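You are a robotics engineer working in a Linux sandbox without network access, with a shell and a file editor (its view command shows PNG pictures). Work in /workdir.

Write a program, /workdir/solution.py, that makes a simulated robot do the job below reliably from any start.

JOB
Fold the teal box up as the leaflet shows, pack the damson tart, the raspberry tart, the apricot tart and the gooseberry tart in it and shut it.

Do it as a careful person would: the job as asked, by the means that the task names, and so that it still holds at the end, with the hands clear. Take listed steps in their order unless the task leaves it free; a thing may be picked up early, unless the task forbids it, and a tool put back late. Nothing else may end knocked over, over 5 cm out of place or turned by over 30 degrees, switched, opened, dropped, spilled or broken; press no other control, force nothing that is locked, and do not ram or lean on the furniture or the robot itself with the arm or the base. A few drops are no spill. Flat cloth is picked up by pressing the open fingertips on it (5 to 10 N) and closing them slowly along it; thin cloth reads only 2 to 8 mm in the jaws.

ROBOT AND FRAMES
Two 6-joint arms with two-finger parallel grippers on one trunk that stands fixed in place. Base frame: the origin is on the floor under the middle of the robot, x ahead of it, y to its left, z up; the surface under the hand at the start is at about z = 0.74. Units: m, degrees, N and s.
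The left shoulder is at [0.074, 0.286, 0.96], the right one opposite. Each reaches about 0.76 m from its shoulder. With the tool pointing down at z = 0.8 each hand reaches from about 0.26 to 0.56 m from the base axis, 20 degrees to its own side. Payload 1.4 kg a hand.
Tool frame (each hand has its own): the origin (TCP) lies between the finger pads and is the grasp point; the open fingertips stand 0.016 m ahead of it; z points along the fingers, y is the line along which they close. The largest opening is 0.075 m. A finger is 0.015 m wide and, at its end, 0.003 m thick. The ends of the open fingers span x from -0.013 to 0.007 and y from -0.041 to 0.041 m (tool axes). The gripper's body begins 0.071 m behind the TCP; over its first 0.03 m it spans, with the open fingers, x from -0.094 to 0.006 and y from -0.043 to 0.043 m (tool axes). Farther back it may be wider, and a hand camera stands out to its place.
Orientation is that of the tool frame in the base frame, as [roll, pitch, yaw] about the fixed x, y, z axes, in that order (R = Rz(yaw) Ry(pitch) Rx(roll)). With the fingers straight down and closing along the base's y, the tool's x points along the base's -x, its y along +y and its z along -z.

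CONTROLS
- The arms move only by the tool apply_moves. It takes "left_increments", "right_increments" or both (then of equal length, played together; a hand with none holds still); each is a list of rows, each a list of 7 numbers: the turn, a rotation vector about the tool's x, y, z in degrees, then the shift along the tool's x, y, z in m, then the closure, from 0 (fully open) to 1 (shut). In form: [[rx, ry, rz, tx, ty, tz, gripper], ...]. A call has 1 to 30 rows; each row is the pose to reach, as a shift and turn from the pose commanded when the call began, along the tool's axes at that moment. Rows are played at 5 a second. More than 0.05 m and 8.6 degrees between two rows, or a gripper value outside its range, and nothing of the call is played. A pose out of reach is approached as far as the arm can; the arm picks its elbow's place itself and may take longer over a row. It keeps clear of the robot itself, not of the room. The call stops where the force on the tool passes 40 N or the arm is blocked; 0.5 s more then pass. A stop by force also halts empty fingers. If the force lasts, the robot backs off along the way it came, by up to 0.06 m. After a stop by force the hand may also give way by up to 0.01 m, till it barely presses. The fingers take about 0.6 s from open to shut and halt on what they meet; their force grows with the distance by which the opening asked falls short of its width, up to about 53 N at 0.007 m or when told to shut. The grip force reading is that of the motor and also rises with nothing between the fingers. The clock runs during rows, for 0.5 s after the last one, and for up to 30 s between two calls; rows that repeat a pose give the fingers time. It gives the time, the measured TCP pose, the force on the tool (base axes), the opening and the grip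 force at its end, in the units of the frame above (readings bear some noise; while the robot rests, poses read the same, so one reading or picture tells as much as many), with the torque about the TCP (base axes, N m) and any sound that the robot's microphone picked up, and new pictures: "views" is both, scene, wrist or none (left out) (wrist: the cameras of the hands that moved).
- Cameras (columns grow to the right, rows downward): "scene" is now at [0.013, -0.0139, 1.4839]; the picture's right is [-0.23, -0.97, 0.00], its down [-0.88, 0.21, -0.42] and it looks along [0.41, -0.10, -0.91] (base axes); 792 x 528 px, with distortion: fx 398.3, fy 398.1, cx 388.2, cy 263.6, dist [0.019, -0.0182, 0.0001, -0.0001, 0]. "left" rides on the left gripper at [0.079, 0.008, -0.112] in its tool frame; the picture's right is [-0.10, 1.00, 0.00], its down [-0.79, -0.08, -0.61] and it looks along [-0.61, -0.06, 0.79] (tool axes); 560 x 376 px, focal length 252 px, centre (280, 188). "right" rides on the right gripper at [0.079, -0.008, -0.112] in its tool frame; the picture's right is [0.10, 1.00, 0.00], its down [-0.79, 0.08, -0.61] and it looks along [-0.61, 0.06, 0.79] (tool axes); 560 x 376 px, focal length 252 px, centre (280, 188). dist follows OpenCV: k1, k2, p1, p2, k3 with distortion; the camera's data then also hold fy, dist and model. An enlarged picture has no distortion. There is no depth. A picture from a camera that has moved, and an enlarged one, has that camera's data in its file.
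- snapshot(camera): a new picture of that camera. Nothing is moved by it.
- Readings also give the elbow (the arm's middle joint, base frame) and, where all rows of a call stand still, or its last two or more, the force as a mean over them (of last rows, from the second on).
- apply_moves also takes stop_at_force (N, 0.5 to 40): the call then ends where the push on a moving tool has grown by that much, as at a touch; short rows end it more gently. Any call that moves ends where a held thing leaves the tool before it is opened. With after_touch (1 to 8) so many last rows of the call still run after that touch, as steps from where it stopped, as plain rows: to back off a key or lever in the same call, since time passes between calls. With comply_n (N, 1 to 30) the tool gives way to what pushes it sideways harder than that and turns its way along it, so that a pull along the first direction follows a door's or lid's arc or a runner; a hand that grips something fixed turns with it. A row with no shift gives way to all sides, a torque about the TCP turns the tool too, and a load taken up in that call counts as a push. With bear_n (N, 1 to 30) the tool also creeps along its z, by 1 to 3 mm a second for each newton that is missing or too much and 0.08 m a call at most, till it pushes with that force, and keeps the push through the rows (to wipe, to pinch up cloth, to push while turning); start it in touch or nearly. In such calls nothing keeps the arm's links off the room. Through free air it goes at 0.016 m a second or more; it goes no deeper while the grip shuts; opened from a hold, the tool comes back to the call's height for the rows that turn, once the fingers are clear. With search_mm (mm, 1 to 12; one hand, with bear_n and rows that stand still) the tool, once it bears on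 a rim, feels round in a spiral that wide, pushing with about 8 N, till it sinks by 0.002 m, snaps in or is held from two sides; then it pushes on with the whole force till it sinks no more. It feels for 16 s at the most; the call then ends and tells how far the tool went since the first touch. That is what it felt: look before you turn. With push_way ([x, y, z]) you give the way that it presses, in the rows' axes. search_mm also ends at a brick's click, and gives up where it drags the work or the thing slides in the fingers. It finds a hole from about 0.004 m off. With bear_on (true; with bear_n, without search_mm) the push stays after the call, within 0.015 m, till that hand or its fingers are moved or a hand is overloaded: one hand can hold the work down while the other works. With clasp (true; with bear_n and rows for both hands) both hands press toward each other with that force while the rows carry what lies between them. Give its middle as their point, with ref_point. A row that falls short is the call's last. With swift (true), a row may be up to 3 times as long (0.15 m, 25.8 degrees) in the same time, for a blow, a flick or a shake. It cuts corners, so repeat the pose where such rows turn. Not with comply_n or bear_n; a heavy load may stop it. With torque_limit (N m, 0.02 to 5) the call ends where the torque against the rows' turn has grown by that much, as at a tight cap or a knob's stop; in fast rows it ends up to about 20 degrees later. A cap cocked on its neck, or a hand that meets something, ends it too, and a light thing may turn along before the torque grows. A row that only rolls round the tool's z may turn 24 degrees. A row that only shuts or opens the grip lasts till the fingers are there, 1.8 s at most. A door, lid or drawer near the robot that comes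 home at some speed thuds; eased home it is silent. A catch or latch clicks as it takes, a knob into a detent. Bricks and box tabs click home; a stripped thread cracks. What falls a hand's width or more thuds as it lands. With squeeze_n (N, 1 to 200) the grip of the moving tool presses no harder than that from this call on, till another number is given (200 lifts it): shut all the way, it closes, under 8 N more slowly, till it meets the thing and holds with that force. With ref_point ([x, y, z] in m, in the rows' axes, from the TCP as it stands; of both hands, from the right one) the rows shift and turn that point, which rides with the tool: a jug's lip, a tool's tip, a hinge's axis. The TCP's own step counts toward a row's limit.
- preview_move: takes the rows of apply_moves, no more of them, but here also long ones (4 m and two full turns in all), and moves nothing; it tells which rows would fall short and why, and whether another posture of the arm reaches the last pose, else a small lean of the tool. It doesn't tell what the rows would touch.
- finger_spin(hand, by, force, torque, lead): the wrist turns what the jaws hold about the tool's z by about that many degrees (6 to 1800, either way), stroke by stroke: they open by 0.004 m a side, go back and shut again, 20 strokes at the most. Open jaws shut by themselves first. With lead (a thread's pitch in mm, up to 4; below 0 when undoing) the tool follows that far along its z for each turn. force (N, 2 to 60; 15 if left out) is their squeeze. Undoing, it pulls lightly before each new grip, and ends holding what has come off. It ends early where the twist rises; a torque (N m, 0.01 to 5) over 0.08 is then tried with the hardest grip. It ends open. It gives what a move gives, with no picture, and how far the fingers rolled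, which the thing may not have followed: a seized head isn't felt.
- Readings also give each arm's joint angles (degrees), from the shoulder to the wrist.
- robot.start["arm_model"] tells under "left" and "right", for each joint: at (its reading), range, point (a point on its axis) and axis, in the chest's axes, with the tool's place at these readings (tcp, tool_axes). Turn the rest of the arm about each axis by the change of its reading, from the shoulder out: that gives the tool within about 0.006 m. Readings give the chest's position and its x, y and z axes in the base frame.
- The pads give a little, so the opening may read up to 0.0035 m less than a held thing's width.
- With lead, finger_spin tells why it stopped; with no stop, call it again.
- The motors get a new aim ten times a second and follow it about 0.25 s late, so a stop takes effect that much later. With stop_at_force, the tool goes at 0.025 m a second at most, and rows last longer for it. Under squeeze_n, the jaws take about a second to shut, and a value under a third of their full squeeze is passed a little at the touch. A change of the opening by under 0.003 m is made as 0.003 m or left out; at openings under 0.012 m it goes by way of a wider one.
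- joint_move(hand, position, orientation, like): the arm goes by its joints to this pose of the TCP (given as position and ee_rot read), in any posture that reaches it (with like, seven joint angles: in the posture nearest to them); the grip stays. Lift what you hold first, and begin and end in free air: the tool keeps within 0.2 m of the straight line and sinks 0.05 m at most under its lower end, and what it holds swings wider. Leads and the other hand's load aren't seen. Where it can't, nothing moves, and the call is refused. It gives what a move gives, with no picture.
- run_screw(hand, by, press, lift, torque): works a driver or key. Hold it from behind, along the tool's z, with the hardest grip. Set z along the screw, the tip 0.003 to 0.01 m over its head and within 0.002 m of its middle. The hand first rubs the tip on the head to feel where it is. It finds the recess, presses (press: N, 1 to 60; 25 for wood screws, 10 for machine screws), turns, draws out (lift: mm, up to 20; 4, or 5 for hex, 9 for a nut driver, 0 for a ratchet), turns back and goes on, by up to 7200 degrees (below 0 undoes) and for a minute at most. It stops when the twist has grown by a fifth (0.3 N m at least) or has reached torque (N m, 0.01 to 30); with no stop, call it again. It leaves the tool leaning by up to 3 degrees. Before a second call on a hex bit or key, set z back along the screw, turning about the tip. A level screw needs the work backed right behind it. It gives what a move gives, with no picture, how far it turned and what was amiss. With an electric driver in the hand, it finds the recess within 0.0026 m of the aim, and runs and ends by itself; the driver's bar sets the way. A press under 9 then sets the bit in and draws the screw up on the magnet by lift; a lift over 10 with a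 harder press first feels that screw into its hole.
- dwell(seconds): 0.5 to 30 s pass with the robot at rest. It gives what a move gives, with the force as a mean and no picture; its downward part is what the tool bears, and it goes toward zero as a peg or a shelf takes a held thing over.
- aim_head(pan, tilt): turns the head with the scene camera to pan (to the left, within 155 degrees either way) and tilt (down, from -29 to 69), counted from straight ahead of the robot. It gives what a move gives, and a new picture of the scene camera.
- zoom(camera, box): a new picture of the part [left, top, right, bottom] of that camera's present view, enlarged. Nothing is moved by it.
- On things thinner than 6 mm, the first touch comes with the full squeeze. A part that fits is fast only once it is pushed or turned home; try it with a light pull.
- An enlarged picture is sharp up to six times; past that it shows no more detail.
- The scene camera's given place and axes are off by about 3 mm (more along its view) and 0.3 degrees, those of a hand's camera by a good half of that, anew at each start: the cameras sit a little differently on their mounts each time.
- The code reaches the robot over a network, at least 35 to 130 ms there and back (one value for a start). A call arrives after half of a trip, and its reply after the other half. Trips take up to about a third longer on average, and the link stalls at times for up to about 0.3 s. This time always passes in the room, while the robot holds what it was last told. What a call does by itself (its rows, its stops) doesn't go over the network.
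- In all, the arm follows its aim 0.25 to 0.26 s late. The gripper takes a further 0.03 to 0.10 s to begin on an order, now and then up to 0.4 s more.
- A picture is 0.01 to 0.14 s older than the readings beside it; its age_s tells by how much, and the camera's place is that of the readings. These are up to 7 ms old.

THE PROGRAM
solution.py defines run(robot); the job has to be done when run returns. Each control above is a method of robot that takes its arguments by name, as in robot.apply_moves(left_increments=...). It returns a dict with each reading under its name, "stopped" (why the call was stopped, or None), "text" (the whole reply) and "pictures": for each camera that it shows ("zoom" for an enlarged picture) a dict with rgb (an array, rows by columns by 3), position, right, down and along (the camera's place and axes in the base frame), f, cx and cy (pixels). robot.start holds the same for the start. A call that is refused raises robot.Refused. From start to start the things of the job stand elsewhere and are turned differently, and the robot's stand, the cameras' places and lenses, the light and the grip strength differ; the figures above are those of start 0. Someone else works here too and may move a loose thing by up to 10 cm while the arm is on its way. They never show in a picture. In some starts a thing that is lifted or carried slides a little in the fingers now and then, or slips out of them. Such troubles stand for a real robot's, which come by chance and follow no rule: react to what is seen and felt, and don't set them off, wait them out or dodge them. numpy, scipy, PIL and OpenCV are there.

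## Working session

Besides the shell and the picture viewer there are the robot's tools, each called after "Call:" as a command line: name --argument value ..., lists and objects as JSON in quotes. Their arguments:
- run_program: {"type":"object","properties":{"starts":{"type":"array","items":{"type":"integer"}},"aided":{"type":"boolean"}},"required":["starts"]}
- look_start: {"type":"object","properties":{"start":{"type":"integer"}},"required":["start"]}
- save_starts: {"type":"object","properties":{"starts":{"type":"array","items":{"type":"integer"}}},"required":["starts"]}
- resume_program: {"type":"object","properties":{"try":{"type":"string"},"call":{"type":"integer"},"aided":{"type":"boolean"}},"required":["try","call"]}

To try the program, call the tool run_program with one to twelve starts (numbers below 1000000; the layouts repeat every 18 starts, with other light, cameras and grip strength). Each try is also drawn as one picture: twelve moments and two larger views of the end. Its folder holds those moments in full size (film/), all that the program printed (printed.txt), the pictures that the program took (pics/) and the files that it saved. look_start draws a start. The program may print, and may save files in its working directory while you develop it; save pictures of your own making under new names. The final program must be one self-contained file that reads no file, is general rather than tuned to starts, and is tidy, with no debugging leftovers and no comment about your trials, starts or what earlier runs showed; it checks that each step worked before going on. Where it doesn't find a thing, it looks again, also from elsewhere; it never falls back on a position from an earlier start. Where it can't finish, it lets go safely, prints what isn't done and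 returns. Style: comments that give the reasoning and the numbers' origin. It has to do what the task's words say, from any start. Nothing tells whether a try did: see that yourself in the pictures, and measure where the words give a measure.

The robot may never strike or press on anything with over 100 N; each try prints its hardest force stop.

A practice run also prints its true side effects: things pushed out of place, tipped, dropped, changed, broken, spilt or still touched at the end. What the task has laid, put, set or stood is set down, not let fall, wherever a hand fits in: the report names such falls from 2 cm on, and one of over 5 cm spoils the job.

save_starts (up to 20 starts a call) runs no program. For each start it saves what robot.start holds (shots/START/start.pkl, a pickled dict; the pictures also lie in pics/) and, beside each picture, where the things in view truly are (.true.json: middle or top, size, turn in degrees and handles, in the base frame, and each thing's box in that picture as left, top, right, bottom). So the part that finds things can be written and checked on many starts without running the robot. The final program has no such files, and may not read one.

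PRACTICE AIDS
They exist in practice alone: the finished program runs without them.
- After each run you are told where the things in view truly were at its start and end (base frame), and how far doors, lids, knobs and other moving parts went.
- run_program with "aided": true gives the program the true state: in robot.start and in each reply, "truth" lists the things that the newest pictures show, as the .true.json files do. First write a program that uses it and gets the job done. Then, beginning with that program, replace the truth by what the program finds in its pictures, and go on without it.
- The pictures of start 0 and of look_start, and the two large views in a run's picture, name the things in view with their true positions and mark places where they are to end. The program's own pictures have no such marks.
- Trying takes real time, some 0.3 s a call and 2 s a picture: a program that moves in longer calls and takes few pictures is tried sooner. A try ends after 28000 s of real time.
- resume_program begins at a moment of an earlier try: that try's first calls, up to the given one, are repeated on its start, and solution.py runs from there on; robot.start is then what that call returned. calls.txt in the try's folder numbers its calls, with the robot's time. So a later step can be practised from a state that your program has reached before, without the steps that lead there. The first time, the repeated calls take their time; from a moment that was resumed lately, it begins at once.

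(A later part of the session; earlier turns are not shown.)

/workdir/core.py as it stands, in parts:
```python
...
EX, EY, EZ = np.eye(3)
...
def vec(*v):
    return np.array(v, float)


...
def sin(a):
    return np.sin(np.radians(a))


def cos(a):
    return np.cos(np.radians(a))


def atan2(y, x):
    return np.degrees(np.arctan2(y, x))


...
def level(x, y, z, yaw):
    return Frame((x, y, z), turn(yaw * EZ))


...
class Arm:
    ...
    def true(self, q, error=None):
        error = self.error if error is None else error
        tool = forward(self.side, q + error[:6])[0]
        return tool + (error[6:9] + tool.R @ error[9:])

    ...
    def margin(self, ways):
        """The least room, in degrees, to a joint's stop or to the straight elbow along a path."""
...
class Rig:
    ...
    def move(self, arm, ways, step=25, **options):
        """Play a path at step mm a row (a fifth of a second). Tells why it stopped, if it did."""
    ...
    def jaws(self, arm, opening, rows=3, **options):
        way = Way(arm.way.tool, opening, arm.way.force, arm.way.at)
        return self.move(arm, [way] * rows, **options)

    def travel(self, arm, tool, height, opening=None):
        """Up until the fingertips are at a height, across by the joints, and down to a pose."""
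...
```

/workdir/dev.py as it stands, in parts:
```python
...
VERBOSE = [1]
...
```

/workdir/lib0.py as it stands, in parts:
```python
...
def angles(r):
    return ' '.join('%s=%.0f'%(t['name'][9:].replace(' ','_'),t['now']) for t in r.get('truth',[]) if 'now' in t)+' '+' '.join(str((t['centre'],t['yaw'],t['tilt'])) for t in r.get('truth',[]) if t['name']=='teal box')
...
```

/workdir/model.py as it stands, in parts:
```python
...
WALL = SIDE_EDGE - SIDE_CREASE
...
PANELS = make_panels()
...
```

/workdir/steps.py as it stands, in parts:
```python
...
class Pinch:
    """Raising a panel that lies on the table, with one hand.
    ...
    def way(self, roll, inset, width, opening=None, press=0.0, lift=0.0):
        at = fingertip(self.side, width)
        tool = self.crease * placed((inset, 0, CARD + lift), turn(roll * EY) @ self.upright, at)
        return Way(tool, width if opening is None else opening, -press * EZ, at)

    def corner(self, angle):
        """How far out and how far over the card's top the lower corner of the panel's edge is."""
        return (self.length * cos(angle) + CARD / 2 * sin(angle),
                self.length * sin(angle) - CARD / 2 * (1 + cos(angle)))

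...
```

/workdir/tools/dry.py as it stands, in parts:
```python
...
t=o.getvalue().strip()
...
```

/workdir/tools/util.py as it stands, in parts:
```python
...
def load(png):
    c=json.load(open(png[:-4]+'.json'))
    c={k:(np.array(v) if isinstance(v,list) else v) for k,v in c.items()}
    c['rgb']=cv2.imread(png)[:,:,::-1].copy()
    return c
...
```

```bash
cd /workdir && cat core.py model.py
```

```text
import cv2
import numpy as np
from scipy.optimize import least_squares
from scipy.spatial.transform import Rotation

# Lengths are in mm, angles in degrees and forces in N, except at the robot's interface.
EX, EY, EZ = np.eye(3)


class Failed(Exception):
    """A step that could not be brought off."""


def vec(*v):
    return np.array(v, float)


def unit(v):
    return np.asarray(v, float) / np.linalg.norm(v)


def sin(a):
    return np.sin(np.radians(a))


def cos(a):
    return np.cos(np.radians(a))


def atan2(y, x):
    return np.degrees(np.arctan2(y, x))


def wrap(a):
    return (a + 180) % 360 - 180


def turn(rotvec):
    return Rotation.from_rotvec(np.radians(rotvec)).as_matrix()


def rotvec(R):
    return np.degrees(Rotation.from_matrix(R).as_rotvec())


def axes(z, x):
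    """The orientation whose z is as given and whose x is as near to the given one as can be."""
    z = unit(z)
    x = unit(np.asarray(x, float) - z * np.dot(x, z))
    return np.stack([x, np.cross(z, x), z], 1)


class Frame:
    """A place and an orientation."""

    def __init__(self, p=(0, 0, 0), R=np.eye(3)):
        self.p, self.R = np.array(p, float), R

    def __call__(self, points):
        return np.asarray(points, float) @ self.R.T + self.p

    def __mul__(self, other):
        return Frame(self(other.p), self.R @ other.R)

    def __add__(self, shift):
        return Frame(self.p + shift, self.R)

    def local(self, points):
        return (np.asarray(points, float) - self.p) @ self.R

    def inverse(self):
        return Frame(-self.p @ self.R, self.R.T)

    def toward(self, other, t):
        return Frame(self.p + t * (other.p - self.p), self.R @ turn(t * rotvec(self.R.T @ other.R)))

    @property
    def yaw(self):
        return atan2(self.R[1, 0], self.R[0, 0])


def level(x, y, z, yaw):
    return Frame((x, y, z), turn(yaw * EZ))


def placed(point, R, tool_point):
    """The tool's pose that has orientation R and one of its points at a given place."""
    return Frame(np.asarray(point, float) - R @ np.asarray(tool_point, float), R)


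# ---------------------------------------------------------------- arms

# Link lengths and joint ranges follow from robot.start["arm_model"]. The joints are base yaw,
# shoulder, elbow, wrist pitch, wrist yaw and roll.
UPPER_ARM, FOREARM, ELBOW_BEND, WRIST_LINK = 264.0, 252.3, 13.76, 74.0
WRIST_TO_TCP = vec(44.0, 0, 166.3)
JOINT_LOW, JOINT_HIGH = vec(-148, -88, 2, -88, 2, -118), vec(173, 118, 175, 88, 178, 118)
# N mm a radian, from how far each joint gives under a known push, the links' own flex included.
JOINT_STIFFNESS = vec(160, 250, 250, 21.5, 11.7, 10.8) * 1000
FULL_OPENING = 75.0
TIP = vec(0, 0, 16)


def fingertip(side, opening):
    """The middle of one finger's end, on the pad's side, in tool axes."""
    return TIP + EY * side * opening / 2


def forward(side, q):
    """The tool's pose at joint angles q, with a point on each joint's axis and that axis."""
    out = vec(cos(-side * q[0]), sin(-side * q[0]), 0)
    across = np.cross(EZ, out)

    def rising(angle):
        return cos(angle) * out + sin(angle) * EZ

    foot = vec(60, 300 * side, 960)
    shoulder = foot + 20 * out
    elbow = shoulder + UPPER_ARM * rising(90 - q[1])
    pitch = elbow + FOREARM * rising(90 - q[1] - q[2] + ELBOW_BEND)
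    link = rising(90 - q[1] - q[2] - q[3])
    wrist = pitch + WRIST_LINK * link
    z = link * cos(q[4] - 90) + across * side * sin(q[4] - 90)
    x = rising(-q[1] - q[2] - q[3])
    x = x * cos(q[5]) - side * np.cross(z, x) * sin(q[5])
    R = np.stack([x, np.cross(z, x), z], 1)
    return (Frame(wrist + R @ WRIST_TO_TCP, R), np.array([foot, shoulder, elbow, pitch, wrist, wrist]),
            np.array([-side * EZ, across, across, across, side * np.cross(link, across), -side * z]))


def inverse(side, tool):
    """The joint angles for a pose (elbow up), or None where the arm is too short or too long."""
    wrist = tool.p - tool.R @ WRIST_TO_TCP - vec(60, 300 * side, 960)
    yaw = atan2(wrist[1], wrist[0])
    out, across = vec(cos(yaw), sin(yaw), 0), vec(-sin(yaw), cos(yaw), 0)
    x, z = tool.R[:, 0], tool.R[:, 2]
    dip = atan2(-z[2], z @ out)
    r, h = wrist @ out - WRIST_LINK * cos(dip) - 20, wrist[2] + WRIST_LINK * sin(dip)
    span = np.hypot(r, h)
    if not 50 < span < UPPER_ARM + FOREARM - 2:
        return None
    upper = atan2(h, r) + np.degrees(np.arccos((UPPER_ARM ** 2 + span ** 2 - FOREARM ** 2) / (2 * UPPER_ARM * span)))
    fore = atan2(h - UPPER_ARM * sin(upper), r - UPPER_ARM * cos(upper))
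    under = -sin(dip) * out - cos(dip) * EZ
    return vec(-side * yaw, 90 - upper, upper - fore + ELBOW_BEND, dip + fore - ELBOW_BEND,
               90 + side * np.degrees(np.arcsin(np.clip(z @ across, -1, 1))),
               -side * atan2(np.cross(under, x) @ z, under @ x))


class Way:
    """A point of a path: the tool's true pose, the opening, and the force that a point of the tool exerts."""

    def __init__(self, tool, opening=None, force=(0, 0, 0), at=TIP):
        self.tool, self.opening = tool, opening
        self.force, self.at = np.array(force, float), np.array(at, float)

    def toward(self, other, t):
        return Way(self.tool.toward(other.tool, t), self.opening + t * (other.opening - self.opening),
                   self.force + t * (other.force - self.force), self.at + t * (other.at - self.at))


class Arm:
    """One arm: what its readings truly mean, and what it has been told last."""

    def __init__(self, name, reply):
        self.name, self.side = name, 1 if name == "left" else -1
        self.error = np.zeros(12)  # offsets of the six joints, of the arm's foot and of the tool
        self.take(reply)
        self.settle()

    def take(self, reply):
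        turned = Rotation.from_euler("xyz", reply[self.name + "_ee_rot"], degrees=True).as_matrix()
        self.read = Frame(vec(*reply[self.name + "_position"]) * 1000, turned)
        self.q = np.delete(vec(*reply[self.name + "_joint angles"]), 2)
        fine = inverse(self.side, self.read)  # the pose is given more finely than the angles
        if fine is not None and np.abs(fine - self.q).max() < 3:
            self.q = fine
        self.opening = reply[self.name + "_opening"] * 1000
        self.grip = reply[self.name + "_gripper_force"]
        self.force = vec(*reply[self.name + "_force"])

    def settle(self):
        """Go on from where the arm stands, as the robot does after a stop."""
        self.told = self.read
        self.way = Way(self.tool, self.way.opening if hasattr(self, "way") else self.opening)

    def true(self, q, error=None):
        error = self.error if error is None else error
        tool = forward(self.side, q + error[:6])[0]
        return tool + (error[6:9] + tool.R @ error[9:])

    @property
    def tool(self):
        return self.true(self.q)

    def joints(self, way):
        """The angles to command. The joints are springs, so a force is got by aiming beyond the pose."""
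        q = inverse(self.side, way.tool + -(self.error[6:9] + way.tool.R @ self.error[9:]))
        if q is None:
            return None
        if way.force.any():
            tool, points, directions = forward(self.side, q)
            torque = (directions * np.cross(tool(way.at) - points, way.force)).sum(1)
            q = q + np.degrees(torque / JOINT_STIFFNESS)
        return q - self.error[:6]

    def margin(self, ways):
        """The least room, in degrees, to a joint's stop or to the straight elbow along a path."""
        room = 90.0
        for way in ways:
            q = self.joints(way)
            if q is None:
                return -90.0
            room = min(room, (q - JOINT_LOW).min(), (JOINT_HIGH - q).min(), (q[2] - ELBOW_BEND - 12) / 2)
        return room

    def rows(self, ways, step):
        """The path cut into rows of at most step mm; a repeated way is a row that stands still."""
        rows, last = [], self.way
        for way in ways:
            way = Way(way.tool, last.opening if way.opening is None else way.opening, way.force, way.at)
            ends = [self.joints(last), self.joints(way)]
            if ends[0] is None or ends[1] is None:
                raise Failed("a pose is out of the %s arm's reach" % self.name)
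            a, b = (forward(self.side, q)[0] for q in ends)
            # Three mm count as a degree; the robot takes 8.6 degrees a row at the most.
            count = max(np.linalg.norm(b.p - a.p) / step, np.linalg.norm(rotvec(a.R.T @ b.R)) / min(7, step / 3), 1)
            count = int(np.ceil(count - 1e-6))
            rows += [last.toward(way, (i + 1) / count) for i in range(count)]
            last = way
        return rows


class Rig:
    """The robot, moved along paths of true poses."""

    def __init__(self, robot):
        self.robot, self.reply = robot, robot.start
        self.left, self.right = Arm("left", robot.start), Arm("right", robot.start)
        self.clicks = 0

    def take(self, reply):
        self.reply = reply
        self.left.take(reply)
        self.right.take(reply)
        self.clicks += reply["text"].lower().count("click")

    def move(self, arm, ways, step=25, **options):
        """Play a path at step mm a row (a fifth of a second). Tells why it stopped, if it did."""
        rows = arm.rows(ways, step)
        for first in range(0, len(rows), 30):
            increments = []
            for way in rows[first:first + 30]:
                q = arm.joints(way)
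                if q is None:
                    raise Failed("a pose is out of the %s arm's reach" % arm.name)
                told = forward(arm.side, q)[0]
                change = arm.told.inverse() * told
                closure = np.clip(1 - way.opening / FULL_OPENING, 0, 1)
                increments.append([float(v) for v in (*rotvec(change.R), *change.p / 1000, closure)])
            self.take(self.robot.apply_moves(**{arm.name + "_increments": increments}, views="none", **options))
            arm.told, arm.way = told, way
            if self.reply["stopped"]:
                arm.settle()
                return self.reply["stopped"]
        return None

    def jaws(self, arm, opening, rows=3, **options):
        way = Way(arm.way.tool, opening, arm.way.force, arm.way.at)
        return self.move(arm, [way] * rows, **options)

    def travel(self, arm, tool, height, opening=None):
        """Up until the fingertips are at a height, across by the joints, and down to a pose."""
        def lifted(pose):
            for rise in np.arange(max(height - pose(TIP)[2], 0), -10, -10):
                if arm.margin([Way(pose + max(rise, 0) * EZ)]) > 2:
                    return pose + max(rise, 0) * EZ
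            return pose

        start, end = lifted(arm.way.tool), lifted(tool)
        a, b = arm.joints(Way(start)), arm.joints(Way(end))
        if a is None or b is None:
            raise Failed("a pose is out of the %s arm's reach" % arm.name)
        count = int(np.abs((b - a) * vec(1.5, 1.5, 1.5, 1, 1, 1)).max() / 6) + 1
        ways = [Way(start)]
        for t in np.arange(1, count + 1) / count:
            pose = arm.true(a + t * (b - a))
            sag = start(TIP)[2] + t * (end(TIP)[2] - start(TIP)[2]) - pose(TIP)[2]
            raised = Way(pose + max(sag, 0) * EZ, opening)
            ways.append(raised if arm.margin([raised]) > 0 else Way(pose, opening))
        if self.move(arm, ways + [Way(tool, opening)], step=40):
            raise Failed("the %s arm met something on its way" % arm.name)


# ---------------------------------------------------------------- the box

# The blank's outline, measured in enlarged pictures. Its frame lies on the table under the middle of
# the base: x to the right side, y to the lid. The card is 3 mm thick and folds about its middle.
CARD = 3.0
SIDE_CREASE, SIDE_EDGE = 81.5, 129.7
EAR_CREASE, END_CREASE = 83.2, 86.6
TOP_CREASE, INNER_CREASE, INNER_EDGE = 134.8, 141.4, 186.8
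LID_CREASE, FLAP_CREASE, FLAP_EDGE = 135.0, 298.0, 337.0
WING_CREASE, WING_EDGE = 76.8, 117.0
WALL = SIDE_EDGE - SIDE_CREASE
SPRING_BACK = 16.0  # a crease comes back by about this much from the farthest that it was bent


def both_halves(half):
    return half + [(-x, y) for x, y in half[::-1]]


def make_panels():
    """name: (the panel that it hangs on, a point of the crease, its axis, the outline anticlockwise)"""
    panels = {"base": (None, None, None, both_halves([(SIDE_CREASE, -END_CREASE), (SIDE_CREASE, END_CREASE)]))}
    panels["front"] = ("base", (0, -END_CREASE), (-1, 0),
                       both_halves([(83, -TOP_CREASE), (83, -92), (SIDE_CREASE, -END_CREASE)]))
    panels["top"] = ("front", (0, -TOP_CREASE), (-1, 0), both_halves([(79, -INNER_CREASE), (79, -TOP_CREASE)]))
    panels["inner"] = ("top", (0, -INNER_CREASE), (-1, 0), both_halves(
        [(26.5, -INNER_EDGE), (28.5, -189.8), (61, -189.8), (63, -INNER_EDGE), (76, -INNER_EDGE), (79, -INNER_CREASE)]))
    panels["back"] = ("base", (0, END_CREASE), (1, 0), both_halves([(SIDE_CREASE, END_CREASE), (SIDE_CREASE, LID_CREASE)]))
    panels["lid"] = ("back", (0, LID_CREASE), (1, 0), both_halves([(77.7, LID_CREASE), (77.7, FLAP_CREASE)]))
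    panels["flap"] = ("lid", (0, FLAP_CREASE), (1, 0), both_halves([(72.5, FLAP_CREASE), (61, FLAP_EDGE)]))
    for tag, s in (("R", 1), ("L", -1)):
        def sided(outline):
            return [(s * x, y) for x, y in outline[::s]]

        panels["side" + tag] = ("base", (s * SIDE_CREASE, 0), (0, -s), sided(
            [(SIDE_CREASE, -EAR_CREASE), (SIDE_EDGE, -EAR_CREASE), (SIDE_EDGE, EAR_CREASE), (SIDE_CREASE, EAR_CREASE)]))
        panels["fear" + tag] = ("side" + tag, (0, -EAR_CREASE), (-1, 0), sided(
            [(84.2, -142.3), (117.8, -142.3), (127.7, -122.5), (127.7, -EAR_CREASE), (84.2, -EAR_CREASE)]))
        panels["bear" + tag] = ("side" + tag, (0, EAR_CREASE), (1, 0), sided(
            [(84.5, EAR_CREASE), (127.7, EAR_CREASE), (127.7, 118.5), (117.8, 138.2), (84.5, 138.2)]))
        panels["wing" + tag] = ("lid", (s * WING_CREASE, 0), (0, -s), sided(
            [(WING_CREASE, 141.3), (85, 142.5), (93, 146.5), (102, 155.5), (110, 168.5), (WING_EDGE, 185),
             (WING_EDGE, 275), (WING_CREASE, 290)]))
    return panels


PANELS = make_panels()


def panel_frames(angles):
    """For each panel, the way from the flat blank (z = 0 in the card's middle) to the box's frame."""
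    frames = {}
    for name, (parent, point, axis, _) in PANELS.items():
        if parent is None:
            frames[name] = Frame((0, 0, CARD / 2))
        else:
            R, crease = turn(vec(*axis, 0) * angles.get(name, 0.0)), vec(*point, 0)
            frames[name] = frames[parent] * Frame(crease - R @ crease, R)
    return frames
```

```bash
cd /workdir && cat steps.py dev.py exp.py tools/build.sh tools/last.sh
```

```text
# ---------------------------------------------------------------- folding

class Pinch:
    """Raising a panel that lies on the table, with one hand.

    One finger presses on the card inside the crease, the other squeezes the panel's edge, and the hand
    rolls about the first. The forces stay within the hand, so neither the light blank nor the soft arm
    has to take them. In the crease's frame x points inward and z up.
    """
    PRESS = 26.0    # at a friction of 0.6 the inner finger then bears the squeeze
    SQUEEZE = 18.0  # the crease yields at 6 N on the edge, which friction gives from 11 N on

    def __init__(self, crease, length, side):
        self.crease, self.length, self.side = crease, length, side  # side: the inner finger's, along tool y
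        self.upright = axes(-EZ, side * EY)

    def way(self, roll, inset, width, opening=None, press=0.0, lift=0.0):
        at = fingertip(self.side, width)
        tool = self.crease * placed((inset, 0, CARD + lift), turn(roll * EY) @ self.upright, at)
        return Way(tool, width if opening is None else opening, -press * EZ, at)

    def corner(self, angle):
        """How far out and how far over the card's top the lower corner of the panel's edge is."""
        return (self.length * cos(angle) + CARD / 2 * sin(angle),
                self.length * sin(angle) - CARD / 2 * (1 + cos(angle)))

    def stroke(self, start, end):
        """The inner finger's place, and roll and opening from one angle to another with the edge not sliding."""
        out, up = self.corner(start)
        inset = min(FULL_OPENING - 6 - out, 30)
        first = -3.0 if start < 12 else 0.0  # the outer fingertip has to reach the table beside a flat edge
        on_pad = max(up * cos(first) - (inset + out) * sin(first), 0)
        path = []
        for angle in np.linspace(start, end, 8):
            out, up = self.corner(angle)
            width = np.sqrt((inset + out) ** 2 + up ** 2 - on_pad ** 2)
            path.append((atan2(up, inset + out) - atan2(on_pad, width), width))
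        return inset, [(first, path[0][1])] + path[1:]


class Job:
    def __init__(self, robot):
        self.rig = Rig(robot)
        self.box, self.angles = None, {name: 0.0 for name in PANELS if name != "base"}

    def pinch_stroke(self, pinch, start, end):
        rig, arm = self.rig, self.rig.left
        inset, path = pinch.stroke(start, end)
        roll, width = path[0]
        rig.move(arm, [pinch.way(roll, inset, FULL_OPENING, lift=10)], step=20)
        rig.move(arm, [pinch.way(roll, inset, FULL_OPENING, lift=-1), pinch.way(roll, inset, FULL_OPENING, press=8)], step=4)
        rig.move(arm, [pinch.way(roll, inset, width, width - 2, press=8)] * 3, step=4, squeeze_n=pinch.SQUEEZE)
        rig.move(arm, [pinch.way(roll, inset, width, width - 2, press=pinch.PRESS)], step=5)
        arm.way.opening = 0.0
        rig.jaws(arm, 0, rows=2)
        for part in (path[1:4], path[4:6], path[6:]):
            rig.move(arm, [pinch.way(r, inset, w, 0, pinch.PRESS) for r, w in part], step=6)
        roll, width = path[-1]
        held = arm.opening > width - 5
        arm.way.opening = width
        rig.move(arm, [pinch.way(roll, inset, FULL_OPENING, press=8)] * 2, step=8)
        rig.move(arm, [pinch.way(roll, inset, FULL_OPENING, lift=-1), pinch.way(roll / 2, inset, FULL_OPENING, lift=10)], step=10)
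        return held

    def pinch_upright(self, pinch, start, end):
        rig, arm = self.rig, self.rig.left
        inset, roll = 6, end - 90
        wide = min(FULL_OPENING, inset + pinch.corner(start)[0] + 10)
        rig.move(arm, [pinch.way(0, inset, wide, lift=10)], step=20)
        rig.move(arm, [pinch.way(0, inset, wide, lift=-1), pinch.way(0, inset, wide, press=18)], step=4, squeeze_n=30)
        shut = (inset + CARD / 2 * sin(roll)) * cos(roll) + CARD / 2
        for t in (0.3, 0.6, 1):
            rig.move(arm, [pinch.way(roll * t, inset, wide + t * (shut - wide), press=18)] * 2, step=4)
        rig.jaws(arm, 0)
        arm.way.opening = shut
        rig.move(arm, [pinch.way(0, inset, shut + 10, press=8), pinch.way(0, inset + 8, 30, lift=-1)], step=6)
        rig.move(arm, [pinch.way(0, inset + 8, 30, lift=70)])


# ---------------------------------------------------------------- practice only
np.set_printoptions(precision=1, suppress=True, linewidth=200)
ERR = {'left': np.array([0.6,0.3,-0.21,2.55,1.52,0.86,10.39,1.54,-4.08,0.3,0.3,-6.4]),
       'right': np.array([1.54,-0.03,-0.29,-2.75,5.31,2.06,-11.3,1.69,-3.01,1.5,0.6,-3.8])}
NAMES = {'left side':'sideL','right side':'sideR','left front ear':'fearL','right front ear':'fearR','left back ear':'bearL','right back ear':'bearR',
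         'front wall':'front','wall top':'top','inner wall':'inner','back wall':'back','lid':'lid','lid flap':'flap','left lid wing':'wingL','right lid wing':'wingR'}
def truth(job):
    """box pose and angles from the aid"""
    T = {t['name'][9:]: t for t in job.rig.reply.get('truth', []) if t['name'].startswith('teal box')}
    for k, n in NAMES.items():
        if k in T: job.angles[n] = T[k]['now']
    F = panel_frames(job.angles); A, B = [], []
    for k, n in list(NAMES.items()) + [('', 'base')]:
        if k in T and n in MID: A.append(F[n](MID[n])[:2]); B.append(np.array(T[k]['centre'][:2]) * 1000)
    if len(A) < 3: return
    A, B = np.array(A), np.array(B); a, b = A - A.mean(0), B - B.mean(0)
    yaw = atan2((a[:,0]*b[:,1]-a[:,1]*b[:,0]).sum(), (a*b).sum()); c = B.mean(0) - turn(yaw*EZ)[:2,:2] @ A.mean(0)
    job.box = level(*c, 740, yaw); job.tilt = T.get('', {}).get('tilt', 0)
MID = {'base':(0,0,0),'sideL':(-105.6,0,0),'sideR':(105.6,0,0),'fearL':(-106,-112.7,0),'fearR':(106,-112.7,0),'bearL':(-106,110.7,0),'bearR':(106,110.7,0),
       'front':(0,-110.7,0),'top':(0,-138.1,0),'back':(0,110.8,0),'lid':(0,216.5,0),'flap':(0,317.5,0)}
def state(job, say=''):
    old = job.box, dict(job.angles); truth(job)
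    s = '%s t%.0f box %.1f %.1f y%.1f t%.0f | ' % (say, job.rig.reply['clock'], *job.box.p[:2], job.box.yaw, job.tilt) + ' '.join('%s=%.0f' % kv for kv in job.angles.items() if abs(kv[1]) > 1.5 and (say == 'END' or abs(kv[1] - SHOWN.get(kv[0], 0)) > 0.9))
    SHOWN.update(job.angles); box = job.box; job.box, job.angles = old[0], old[1]
    return s, box
SHOWN = {}
def trace(job):
    move = job.rig.move
    def traced(arm, ways, *a, **k):
        stop = move(arm, ways, *a, **k)
        if VERBOSE[0]:
            import sys
            f = sys._getframe(1); f = f.f_back if f.f_code.co_name in ('jaws', 'travel') else f
            s, box = state(job, '%s:%s' % (f.f_code.co_name, arm.name[0]))
            w = arm.way; at = box.local(arm.tool(w.at)); e = at - box.local(w.tool(w.at))
            print(s, '| at', at, 'e', e, 'F', (arm.force @ box.R).round(), 'o%.1f g%.0f' % (arm.opening, arm.grip), (stop or '')[:60], 'CLICK' if 'click' in job.rig.reply['text'].lower() else '')
        return stop
    job.rig.move = traced
VERBOSE = [1]
def setup(robot):
    job = Job(robot); job.box = level(435, 58.3, 740, 5.62); job.tilt = 0
    for arm in (job.rig.left, job.rig.right): arm.error = ERR[arm.name]; arm.settle()
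    job.look = lambda *a, **k: truth(job)
    truth(job); trace(job); return job
def snap(job, P, w=300, cam='scene'):
    c = job.rig.robot.snapshot(camera=cam)['pictures'][cam] if cam != 'scene' or 'cam' not in SHOWN_CAM else SHOWN_CAM['cam']
    if cam != 'scene': return
    SHOWN_CAM['cam'] = c; d = job.box(P) / 1000 - c['position']; u = c['cx'] + c['f'] * (d @ c['right']) / (d @ c['along']); v = c['cy'] + c['f'] * (d @ c['down']) / (d @ c['along'])
    u = np.clip(u, w/2, 792-w/2); v = np.clip(v, w/3, 528-w/3)
    job.rig.robot.zoom(camera='scene', box=[int(u-w/2), int(v-w/3), int(u+w/2), int(v+w/3)])
SHOWN_CAM = {}
def run(robot):
    import traceback
    job = setup(robot)
    try: main(job)
    except Exception: print(traceback.format_exc()[-900:])
    print(state(job, 'END')[0]); print('\n' * 1500)
def main(job):
    rig=job.rig; arm=rig.left
    def pin(): job.look(); return Pinch(job.box*level(-SIDE_CREASE,60,0,0),WALL,1)
    rig.travel(arm,pin().way(-3,20,75,lift=40).tool,850)
    for end in (32,58):
        p=pin(); print(job.pinch_stroke(p,job.angles['sideL'],end))
    p=pin(); job.pinch_upright(p,job.angles['sideL'],106)
cat core.py model.py steps.py dev.py exp.py > solution.py && python3 tools/dry.py $1
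d=$(ls -d runs/*/ | tail -1); grep -v '^$' $d/printed.txt; python3 tools/mont.py $(basename $d) ${1:-zoom,left,right} ${2:-4} ${3:-400} $4 $5
```

Call:
resume_program --try "003_start2" --call 2 --aided true

```text
start 2: the program ran to its end; ended at 72 s after 30 calls; force stops 1, the hardest at 40 N; side effects: none; picture: runs/029_start2/film.png
truly, at the start (base frame, m): teal box middle [0.435, 0.058, 0.741], turned 6.0 degrees; damson tart middle [0.435, -0.321, 0.761], turned -39.0 degrees; teal box inside top [0.435, 0.06, 0.743], turned 6.0 degrees; raspberry tart middle [0.501, -0.374, 0.761], turned -16.0 degrees; apricot tart middle [0.492, -0.251, 0.761], turned 7.0 degrees; gooseberry tart middle [0.557, -0.304, 0.761], turned 30.0 degrees; teal box left side middle [0.33, 0.048, 0.741], turned to 0.0 degrees (shut 90.0, open 0.0); teal box left front ear middle [0.341, -0.064, 0.741], turned to -0.0 degrees (shut 90.0, open 0.0); teal box left back ear middle [0.319, 0.158, 0.741], turned to 0.0 degrees (shut 90.0, open 0.0); teal box front wall middle [0.446, -0.052, 0.741], turned to -0.0 degrees (shut 90.0, open 0.0); teal box back wall middle [0.424, 0.169, 0.741], turned to -0.0 degrees (shut 90.0, open 0.0); cooling board middle [0.496, -0.312, 0.746], turned -39.0 degrees; teal box wall top middle [0.448, -0.079, 0.741], turned to -0.0 degrees (shut 90.0, open 0.0); teal box inner wall middle [0.451, -0.106, 0.741], turned to 0.0 degrees (shut 90.0, open 0.0); teal box left lid wing middle [0.319, 0.268, 0.741], turned to 0.0 degrees (shut 90.0, open 0.0); teal box right side middle [0.54, 0.069, 0.741], turned to 0.0 degrees (shut 90.0, open 0.0)
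truly, at the end (base frame, m): teal box middle [0.461, 0.065, 0.742], turned 5.0 degrees; damson tart middle [0.435, -0.321, 0.761], turned -39.0 degrees; teal box inside top [0.461, 0.067, 0.743], turned 5.0 degrees; raspberry tart middle [0.501, -0.374, 0.761], turned -16.0 degrees; apricot tart middle [0.492, -0.251, 0.761], turned 7.0 degrees; gooseberry tart middle [0.557, -0.304, 0.761], turned 30.0 degrees; teal box left side middle [0.356, 0.056, 0.747], turned to 13.5 degrees (shut 90.0, open 0.0); teal box left back ear middle [0.347, 0.166, 0.747], turned to 0.0 degrees (shut 90.0, open 0.0); teal box back wall middle [0.452, 0.175, 0.742], turned to 0.0 degrees (shut 90.0, open 0.0); teal box left front ear middle [0.366, -0.056, 0.747], turned to -0.0 degrees (shut 90.0, open 0.0); teal box left lid wing middle [0.348, 0.276, 0.742], turned to 0.0 degrees (shut 90.0, open 0.0); teal box lid middle [0.443, 0.281, 0.742], turned to -0.0 degrees (shut 90.0, open 0.0); teal box front wall middle [0.47, -0.045, 0.742], turned to 0.0 degrees (shut 90.0, open 0.0); teal box right side middle [0.566, 0.074, 0.742], turned to 0.0 degrees (shut 90.0, open 0.0); teal box right back ear middle [0.557, 0.184, 0.742], turned to 0.1 degrees (shut 90.0, open 0.0); teal box wall top middle [0.472, -0.073, 0.742], turned to -0.0 degrees (shut 90.0, open 0.0)
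truly, parts that move: teal box left side turns from 90 (shut) to 0 (open) degrees: 0 at the start, 0 to 39.1 on the way, 13.5 at the end; teal box left front ear turns from 90 (shut) to 0 (open) degrees: -0 at the start, -0 to -0 on the way, -0 at the end; teal box left back ear turns from 90 (shut) to 0 (open) degrees: 0 at the start, 0 to 0 on the way, 0 at the end; teal box front wall turns from 90 (shut) to 0 (open) degrees: -0 at the start, -0 to 0.1 on the way, 0 at the end; teal box back wall turns from 90 (shut) to 0 (open) degrees: -0 at the start, -0 to 0.5 on the way, 0 at the end; teal box wall top turns from 90 (shut) to 0 (open) degrees: -0 at the start, -0 to -0 on the way, -0 at the end; teal box inner wall turns from 90 (shut) to 0 (open) degrees: 0 at the start, 0 to 0 on the way, 0 at the end; teal box left lid wing turns from 90 (shut) to 0 (open) degrees: 0 at the start, 0 to 0 on the way, 0 at the end
3.5] F [ 2. -2. -1.] o63.4 g0  
pinch_upright:l t57 box 442.6 59.5 y5.3 t0 |  | at [-77.6  57.4   3.7] e [-2.1 -2.6  0.7] F [-1. -1. 19.] o63.4 g0  
pinch_upright:l t58 box 442.5 59.4 y5.2 t0 | sideL=20 | at [-80.7  57.5   4.1] e [-5.2 -2.5  1.1] F [-1. -1. 20.] o48.6 g8  
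pinch_upright:l t59 box 443.8 59.4 y5.3 t0 |  | at [-105.7   58.1    8.7] e [0. 0. 0.] F [ 1. -2.  5.] o43.2 g4 stopped in row 2 (left hand): the force on the tool passed i 
pinch_upright:l t62 box 445.8 59.8 y5.2 t0 | sideL=27 | at [-103.4   62.4   11.1] e [-24.6   2.6   8.1] F [-4. -5. 32.] o33.3 g29  
pinch_upright:l t68 box 446.0 60.5 y5.3 t0 |  | at [-103.4   62.3   11.1] e [-24.4   3.    8.1] F [-5. -4. 32.] o33.3 g29  
pinch_upright:l t71 box 452.9 64.5 y5.2 t1 | sideL=8 | at [-95.7  60.    6.1] e [-17.4   4.2   4.1] F [-5. -4. 17.] o32.6 g14  
pinch_upright:l t72 box 460.9 64.9 y4.8 t0 | sideL=14 | at [-89.1  54.3  71.1] e [-2.3 -1.2 -1.9] F [ 1. -1. -3.] o30.4 g0  
END t72 box 460.9 64.9 y4.8 t0 | sideL=14
```

```bash
cd /workdir && grep -v '^$' runs/029_start2/printed.txt; cat runs/029_start2/calls.txt | cut -c1-200 | head -40
```

```text
main:l t11 box 435.0 58.3 y5.6 t0 |  | at [-96.5  57.2  46.1] e [ 2.4 -2.8  5. ] F [-1. -0.  3.] o74.9 g0  
pinch_stroke:l t12 box 435.0 58.3 y5.6 t0 |  | at [-59.1  56.8  18.7] e [ 1.6 -3.2  5.7] F [0. 0. 3.] o74.9 g0  
pinch_stroke:l t14 box 435.0 58.3 y5.6 t0 |  | at [-62.1  55.9   5.4] e [-1.4 -4.1  2.4] F [ 2. -1. 12.] o74.6 g0  
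pinch_stroke:l t16 box 433.6 58.0 y5.5 t0 |  | at [-62.7  57.4   4.9] e [-3.2 -2.7  1.9] F [-3.  2. 11.] o66.6 g3  
pinch_stroke:l t17 box 433.6 58.0 y5.5 t0 |  | at [-66.4  59.2   0.5] e [-6.9 -0.8 -2.5] F [-1. -1. 29.] o66.6 g4  
pinch_stroke:l t23 box 433.6 58.1 y5.5 t0 |  | at [-65.9  59.3   0.9] e [-6.4 -0.6 -2.1] F [-1.  0. 28.] o65.9 g16  
pinch_stroke:l t24 box 433.8 58.1 y5.5 t0 | sideL=13 | at [-64.   59.3   1.8] e [-4.5 -0.7 -1.2] F [-3. -2. 26.] o65.3 g12  
pinch_stroke:l t26 box 433.7 58.1 y5.5 t0 | sideL=21 | at [-61.6  58.    2.4] e [-2.1 -1.9 -0.6] F [-1. -1. 24.] o64.6 g15  
pinch_stroke:l t29 box 431.1 57.6 y5.3 t0 | sideL=8 | at [-51.5  55.9  -1.4] e [ 5.6 -4.1 -4.4] F [ 6. -2. 17.] o33.6 g0  
pinch_stroke:l t30 box 430.5 57.5 y5.3 t0 |  | at [-64.4  57.9   5.4] e [-7.9 -2.2  2.4] F [ 0. -0.  5.] o74.6 g0  
pinch_stroke:l t32 box 431.6 58.1 y5.4 t0 |  | at [-58.   57.7  15.9] e [-0.4 -2.   2.9] F [ 3. -3. -3.] o74.9 g0  
False
pinch_stroke:l t33 box 431.6 58.1 y5.4 t0 |  | at [-60.9  58.3  16.9] e [-0.5 -1.7  3.9] F [ 3. -3. -2.] o74.9 g0  
pinch_stroke:l t35 box 431.6 58.1 y5.4 t0 |  | at [-62.4  56.7   5.1] e [-2.  -3.3  2.1] F [ 1.  1. 13.] o74.6 g0  
pinch_stroke:l t36 box 430.8 58.0 y5.4 t0 |  | at [-63.4  58.    4.8] e [-3.8 -2.   1.8] F [ 1. -2. 12.] o65.9 g0  
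pinch_stroke:l t38 box 430.8 58.0 y5.4 t0 |  | at [-66.9  59.2   1.7] e [-7.3 -0.8 -1.3] F [-1.  0. 26.] o65.9 g0  
pinch_stroke:l t44 box 430.7 57.9 y5.3 t0 |  | at [-66.2  59.4   1.6] e [-6.7 -0.6 -1.4] F [-1.  1. 27.] o64.6 g17  
pinch_stroke:l t47 box 430.6 58.1 y5.3 t0 | sideL=28 | at [-63.2  59.5   2. ] e [-3.7 -0.3 -1. ] F [-2. -1. 26.] o63.0 g15  
pinch_stroke:l t48 box 432.2 58.2 y5.4 t0 | sideL=39 | at [-64.7  58.9   1.2] e [-3.7 -1.  -1.8] F [-0. -0. 23.] o55.4 g7  
pinch_stroke:l t50 box 437.7 58.5 y5.5 t0 |  | at [-71.9  59.2  -1.1] e [-5.6 -1.  -4.1] F [-6.  0. 17.] o44.2 g16  
pinch_stroke:l t52 box 440.7 58.9 y5.4 t0 | sideL=16 | at [-78.1  60.1   5.9] e [-8.5  0.1  2.9] F [-4.  2.  4.] o74.6 g0  
pinch_stroke:l t53 box 442.6 59.5 y5.3 t0 |  | at [-71.7  57.8  17.4] e [-0.1 -1.6  4.4] F [ 6. -4. -3.] o74.9 g0  
False
pinch_upright:l t54 box 442.6 59.5 y5.3 t0 |  | at [-75.6  56.6  16.5] e [-0.1 -3.4  3.5] F [ 2. -2. -1.] o63.4 g0  
pinch_upright:l t57 box 442.6 59.5 y5.3 t0 |  | at [-77.6  57.4   3.7] e [-2.1 -2.6  0.7] F [-1. -1. 19.] o63.4 g0  
pinch_upright:l t58 box 442.5 59.4 y5.2 t0 | sideL=20 | at [-80.7  57.5   4.1] e [-5.2 -2.5  1.1] F [-1. -1. 20.] o48.6 g8  
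pinch_upright:l t59 box 443.8 59.4 y5.3 t0 |  | at [-105.7   58.1    8.7] e [0. 0. 0.] F [ 1. -2.  5.] o43.2 g4 stopped in row 2 (left hand): the force on the tool passed i 
pinch_upright:l t62 box 445.8 59.8 y5.2 t0 | sideL=27 | at [-103.4   62.4   11.1] e [-24.6   2.6   8.1] F [-4. -5. 32.] o33.3 g29  
pinch_upright:l t68 box 446.0 60.5 y5.3 t0 |  | at [-103.4   62.3   11.1] e [-24.4   3.    8.1] F [-5. -4. 32.] o33.3 g29  
pinch_upright:l t71 box 452.9 64.5 y5.2 t1 | sideL=8 | at [-95.7  60.    6.1] e [-17.4   4.2   4.1] F [-5. -4. 17.] o32.6 g14  
pinch_upright:l t72 box 460.9 64.9 y4.8 t0 | sideL=14 | at [-89.1  54.3  71.1] e [-2.3 -1.2 -1.9] F [ 1. -1. -3.] o30.4 g0  
END t72 box 460.9 64.9 y4.8 t0 | sideL=14
1 2.1 s joint_move
2 3.5 s joint_move
3 10.2 s apply_moves
4 11.1 s apply_moves
5 12.1 s apply_moves
6 14.0 s apply_moves
7 15.8 s apply_moves
8 17.4 s apply_moves
9 23.2 s apply_moves
10 24.5 s apply_moves
11 26.1 s apply_moves
12 28.9 s apply_moves
13 30.4 s apply_moves
14 31.8 s apply_moves
15 32.9 s apply_moves
16 34.7 s apply_moves
17 36.5 s apply_moves
18 38.1 s apply_moves
19 44.5 s apply_moves
20 46.8 s apply_moves
21 48.4 s apply_moves
22 49.8 s apply_moves
23 51.5 s apply_moves
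24 53.3 s apply_moves
25 54.5 s apply_moves
26 56.8 s apply_moves
27 58.5 s apply_moves
28 59.3 s apply_moves
29 62.2 s apply_moves
30 68.2 s apply_moves
31 70.7 s apply_moves
32 71.9 s apply_moves
```

```bash
cd /workdir && ls shots/0 shots/0/pics && python3 -c "
from PIL import Image
import glob
ims=[Image.open(glob.glob(f'shots/{i}/pics/*scene.png')[0]).resize((528,352)) for i in (0,1,3,4,6,12)]
M=Image.new('RGB',(528*3,352*2))
for k,im in enumerate(ims): M.paste(im,(528*(k%3),352*(k//3)))
M.save('/tmp/a.png')
import json,pickle
for i in range(18):
    T=json.load(open(glob.glob(f'shots/{i}/pics/*scene.true.json')[0]))
    if i==0: print(type(T), T if isinstance(T,dict) and 0 else '')
    T=T if isinstance(T,list) else T.get('things',T)
    print(i,[(t['name'],[round(v*1000) for v in t.get('centre',t.get('top',[0,0,0]))[:2]],round(t.get('yaw',t.get('turn',0)))) for t in T if not t['name'].startswith('teal box ') and 'tart' not in t['name']])
"; cat tools/dry.py
```

```text
shots/0:
pics
start.pkl

shots/0/pics:
000_left.json
000_left.png
000_left.true.json
000_right.json
000_right.png
000_right.true.json
000_scene.json
000_scene.png
000_scene.true.json
<class 'dict'> 
0 [('teal box', [368, 126], 37), ('cooling board', [385, -278], -147)]
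1 [('teal box', [476, 154], -13), ('cooling board', [347, -135], -101)]
2 [('teal box', [435, 58], 6), ('cooling board', [496, -312], -39)]
3 [('teal box', [518, 296], -12), ('cooling board', [507, -89], 27)]
4 [('teal box', [325, 297], 14), ('cooling board', [475, -127], -174)]
5 [('teal box', [426, 81], -25), ('cooling board', [364, -286], 38)]
6 [('teal box', [347, 221], -36)]
7 [('teal box', [488, 114], -16), ('cooling board', [460, -323], 12)]
8 [('teal box', [388, 35], -2)]
9 [('teal box', [341, 189], 35), ('cooling board', [446, -209], -64)]
10 [('teal box', [314, 326], 19), ('cooling board', [412, -154], -18)]
11 [('teal box', [344, 268], -15)]
12 [('teal box', [434, 338], -5), ('cooling board', [379, -45], -149)]
13 [('teal box', [408, 82], 13), ('cooling board', [380, -303], 137)]
14 [('teal box', [468, 136], -23)]
15 [('teal box', [328, 156], -5)]
16 [('teal box', [350, 87], 52)]
17 [('teal box', [463, 248], 17)]
import sys,io,contextlib,numpy as np
from scipy.spatial.transform import Rotation as Rot
G={}; exec(open('solution.py').read(),G)
F=G['Frame']; rpy=lambda a:Rot.from_euler('xyz',a,degrees=True).as_matrix()
class Fake:
    def __init__(s):
        s.T={'left':F([150,550,1000.],rpy([180,0,-140])),'right':F([200,-500,1000.],rpy([180,0,140]))}; s.o={'left':.075,'right':.075}; s.t=0; s.start=s.rep()
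    def rep(s,st=None):
        d={'clock':s.t,'stopped':st,'text':'','truth':[],'pictures':{c:dict(position=np.array([0,0,1.5]),right=np.array([0,-1,0]),down=np.array([-1,0,0]),along=np.array([0,0,-1]),f=400,cx=396,cy=264) for c in('scene','left','right')}}
        for h,T in s.T.items():
            q=G['inverse'](1 if h=='left' else -1,T)
            d.update({h+'_position':(T.p/1000).tolist(),h+'_ee_rot':Rot.from_matrix(T.R).as_euler('xyz',degrees=True),h+'_opening':s.o[h],h+'_force':[0,0,0],h+'_gripper_force':0,h+'_joint angles':np.insert(q,2,0)})
        return d
    def apply_moves(s,**k):
        for h in s.T:
            if h+'_increments' in k:
                last=s.T[h]; worst=90
                for r in k[h+'_increments']:
                    T=s.T[h]*F(np.array(r[3:6])*1000,G['turn'](r[:3])); q=G['inverse'](1 if h=='left' else -1,T)
                    if np.linalg.norm(T.p-last.p)>50 or np.linalg.norm(G['rotvec'](last.R.T@T.R))>8.6: print('#ROW too long')
                    m=-99 if q is None else min((q-G['JOINT_LOW']).min(),(G['JOINT_HIGH']-q).min()); last=T; s.t+=.2
                    if m<worst: worst,wq=m,q
                if worst<2: print('#MARGIN',h,round(worst,1),wq)
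                s.T[h]=T; s.o[h]=.075*(1-r[6]); s.t+=.6
        return s.rep()
    def __getattr__(s,n): return lambda **k:s.rep()
o=io.StringIO()
with contextlib.redirect_stdout(o): G['run'](Fake())
t=o.getvalue().strip()
print(t if len(sys.argv)>1 else '\n'.join(l for l in t.split('\n') if l.startswith(('#','END')))+(t[t.find('Traceback'):] if 'Traceback' in t else t[-700:] if 'File "' in t else ''))
```

View /tmp/a.png

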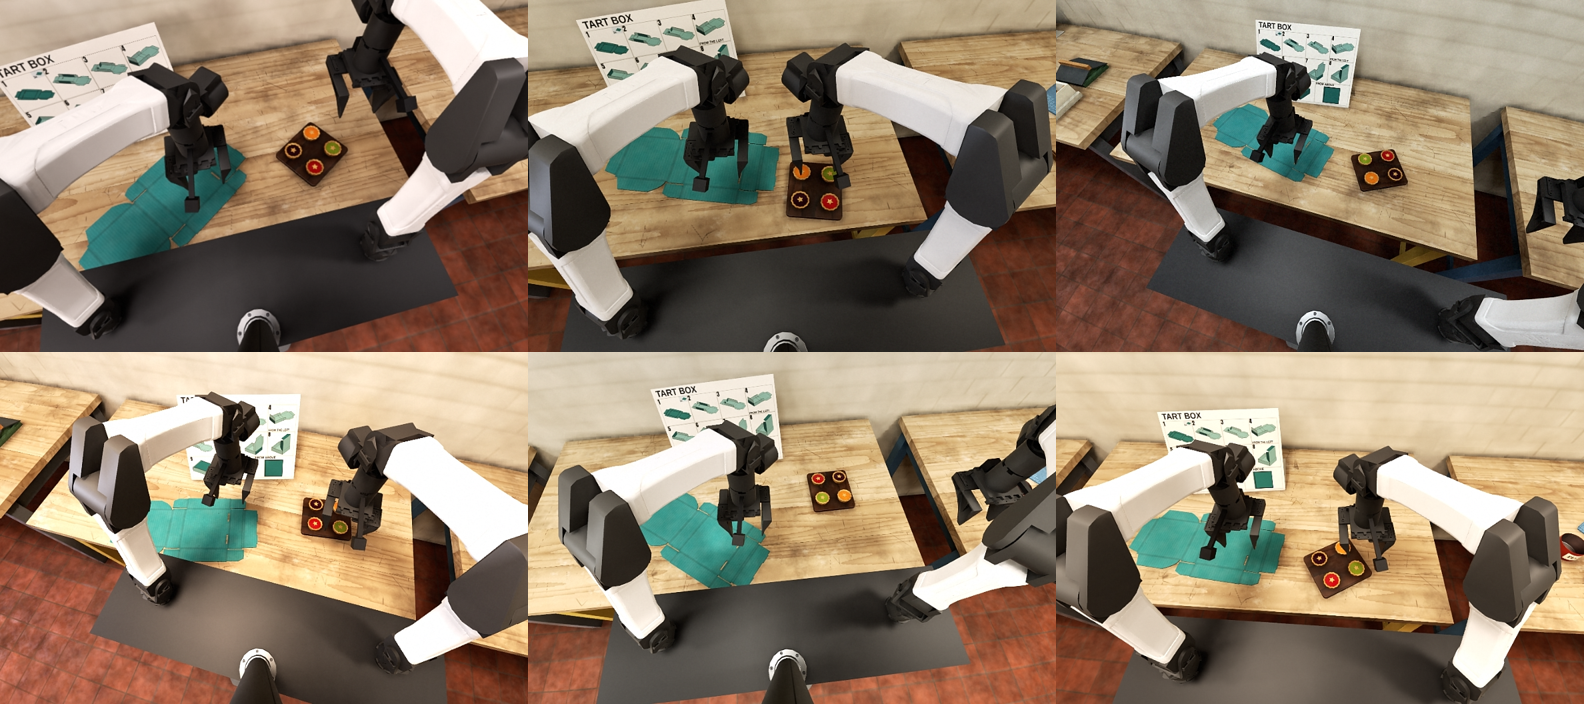

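```bash
cd /workdir
cat > exp.py <<'E'
def crease(job,name,along):
    job.look()
    parent,point,axis,_=PANELS[name]
    ax=vec(*axis,0); inward=np.cross(EZ,ax)
    p=vec(*point,0)+along*np.abs(ax)
    return job.box*level(p[0],p[1],0,atan2(inward[1],inward[0]))
def stroke(job,arm,name,along,length,end,inset,squeeze,press,rows,side=None):
    rig=job.rig
    def make(side):
        p=Pinch(crease(job,name,along),length,side); start=job.angles[name]
        out,up=p.corner(start); first=-3.0
        on_pad=max(up*cos(first)-(inset+out)*sin(first),0); path=[]
        for angle in np.linspace(start,end,rows+1):
            out,up=p.corner(angle); width=np.sqrt((inset+out)**2+up**2-on_pad**2)
            path.append((atan2(up,inset+out)-atan2(on_pad,width),width))
        return p,[(first,path[0][1])]+path[1:]
    def marg(side):
        p,path=make(side); return arm.margin([p.way(r,inset,w,0,press) for r,w in path])
    p,path=make(max((1,-1),key=marg))
    roll,width=path[0]; wide=min(75,width+10)
    VERBOSE[0]=0
    rig.travel(arm,p.way(roll,inset,wide,lift=10).tool,790,wide)
    rig.move(arm,[p.way(roll,inset,wide,lift=-1),p.way(roll,inset,wide,press=press)],step=5,squeeze_n=squeeze)
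    VERBOSE[0]=1
    rig.move(arm,[p.way(roll,inset,width,width-2,press)]*2,step=8)
    arm.way.opening=0; rig.jaws(arm,0,rows=1)
    rig.move(arm,[p.way(r,inset,w,0,press) for r,w in path[1:]],step=25)
    roll,width=path[-1]; arm.way.opening=width
    VERBOSE[0]=0
    rig.move(arm,[p.way(roll,inset,width+10,press=8)]*2,step=8)
    VERBOSE[0]=1
    rig.move(arm,[p.way(roll,inset,width+10,lift=-1),p.way(roll,inset,width+10,lift=30)],step=15)
def main(job):
    arm=job.rig.left
    stroke(job,arm,'sideL',40,WALL,42,12,16,30,8)
    stroke(job,arm,'wingL',230,40.2,42,20,16,30,8)
    stroke(job,arm,'flap',0,39,42,12,13,30,8)
    stroke(job,arm,'wingR',230,40.2,42,12,20,30,8)
E
python3 - <<'E'
import re
s=open('/workdir/dev.py').read()
s=s.replace("'lid flap':'flap'","'lid flap':'flap'")
open('/workdir/dev.py','w').write(s)
E
sh tools/build.sh
```

```text
#MARGIN left 0.4 [-5.8 81.9 32.8 87.6 94.  92.9]
#MARGIN left -3.4 [-5.8 77.  37.4 91.4 89.8 90.4]
#MARGIN left -10.1 [-5.8 74.  34.7 98.1 88.3 89.5]
END t56 box 435.0 58.3 y5.6 t0 |
```

```bash
cd /workdir && sed -i 's/inward=np.cross(EZ,ax)/inward=np.cross(ax,EZ)/' exp.py && sh tools/build.sh
```

```text
END t60 box 435.0 58.3 y5.6 t0 |
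```

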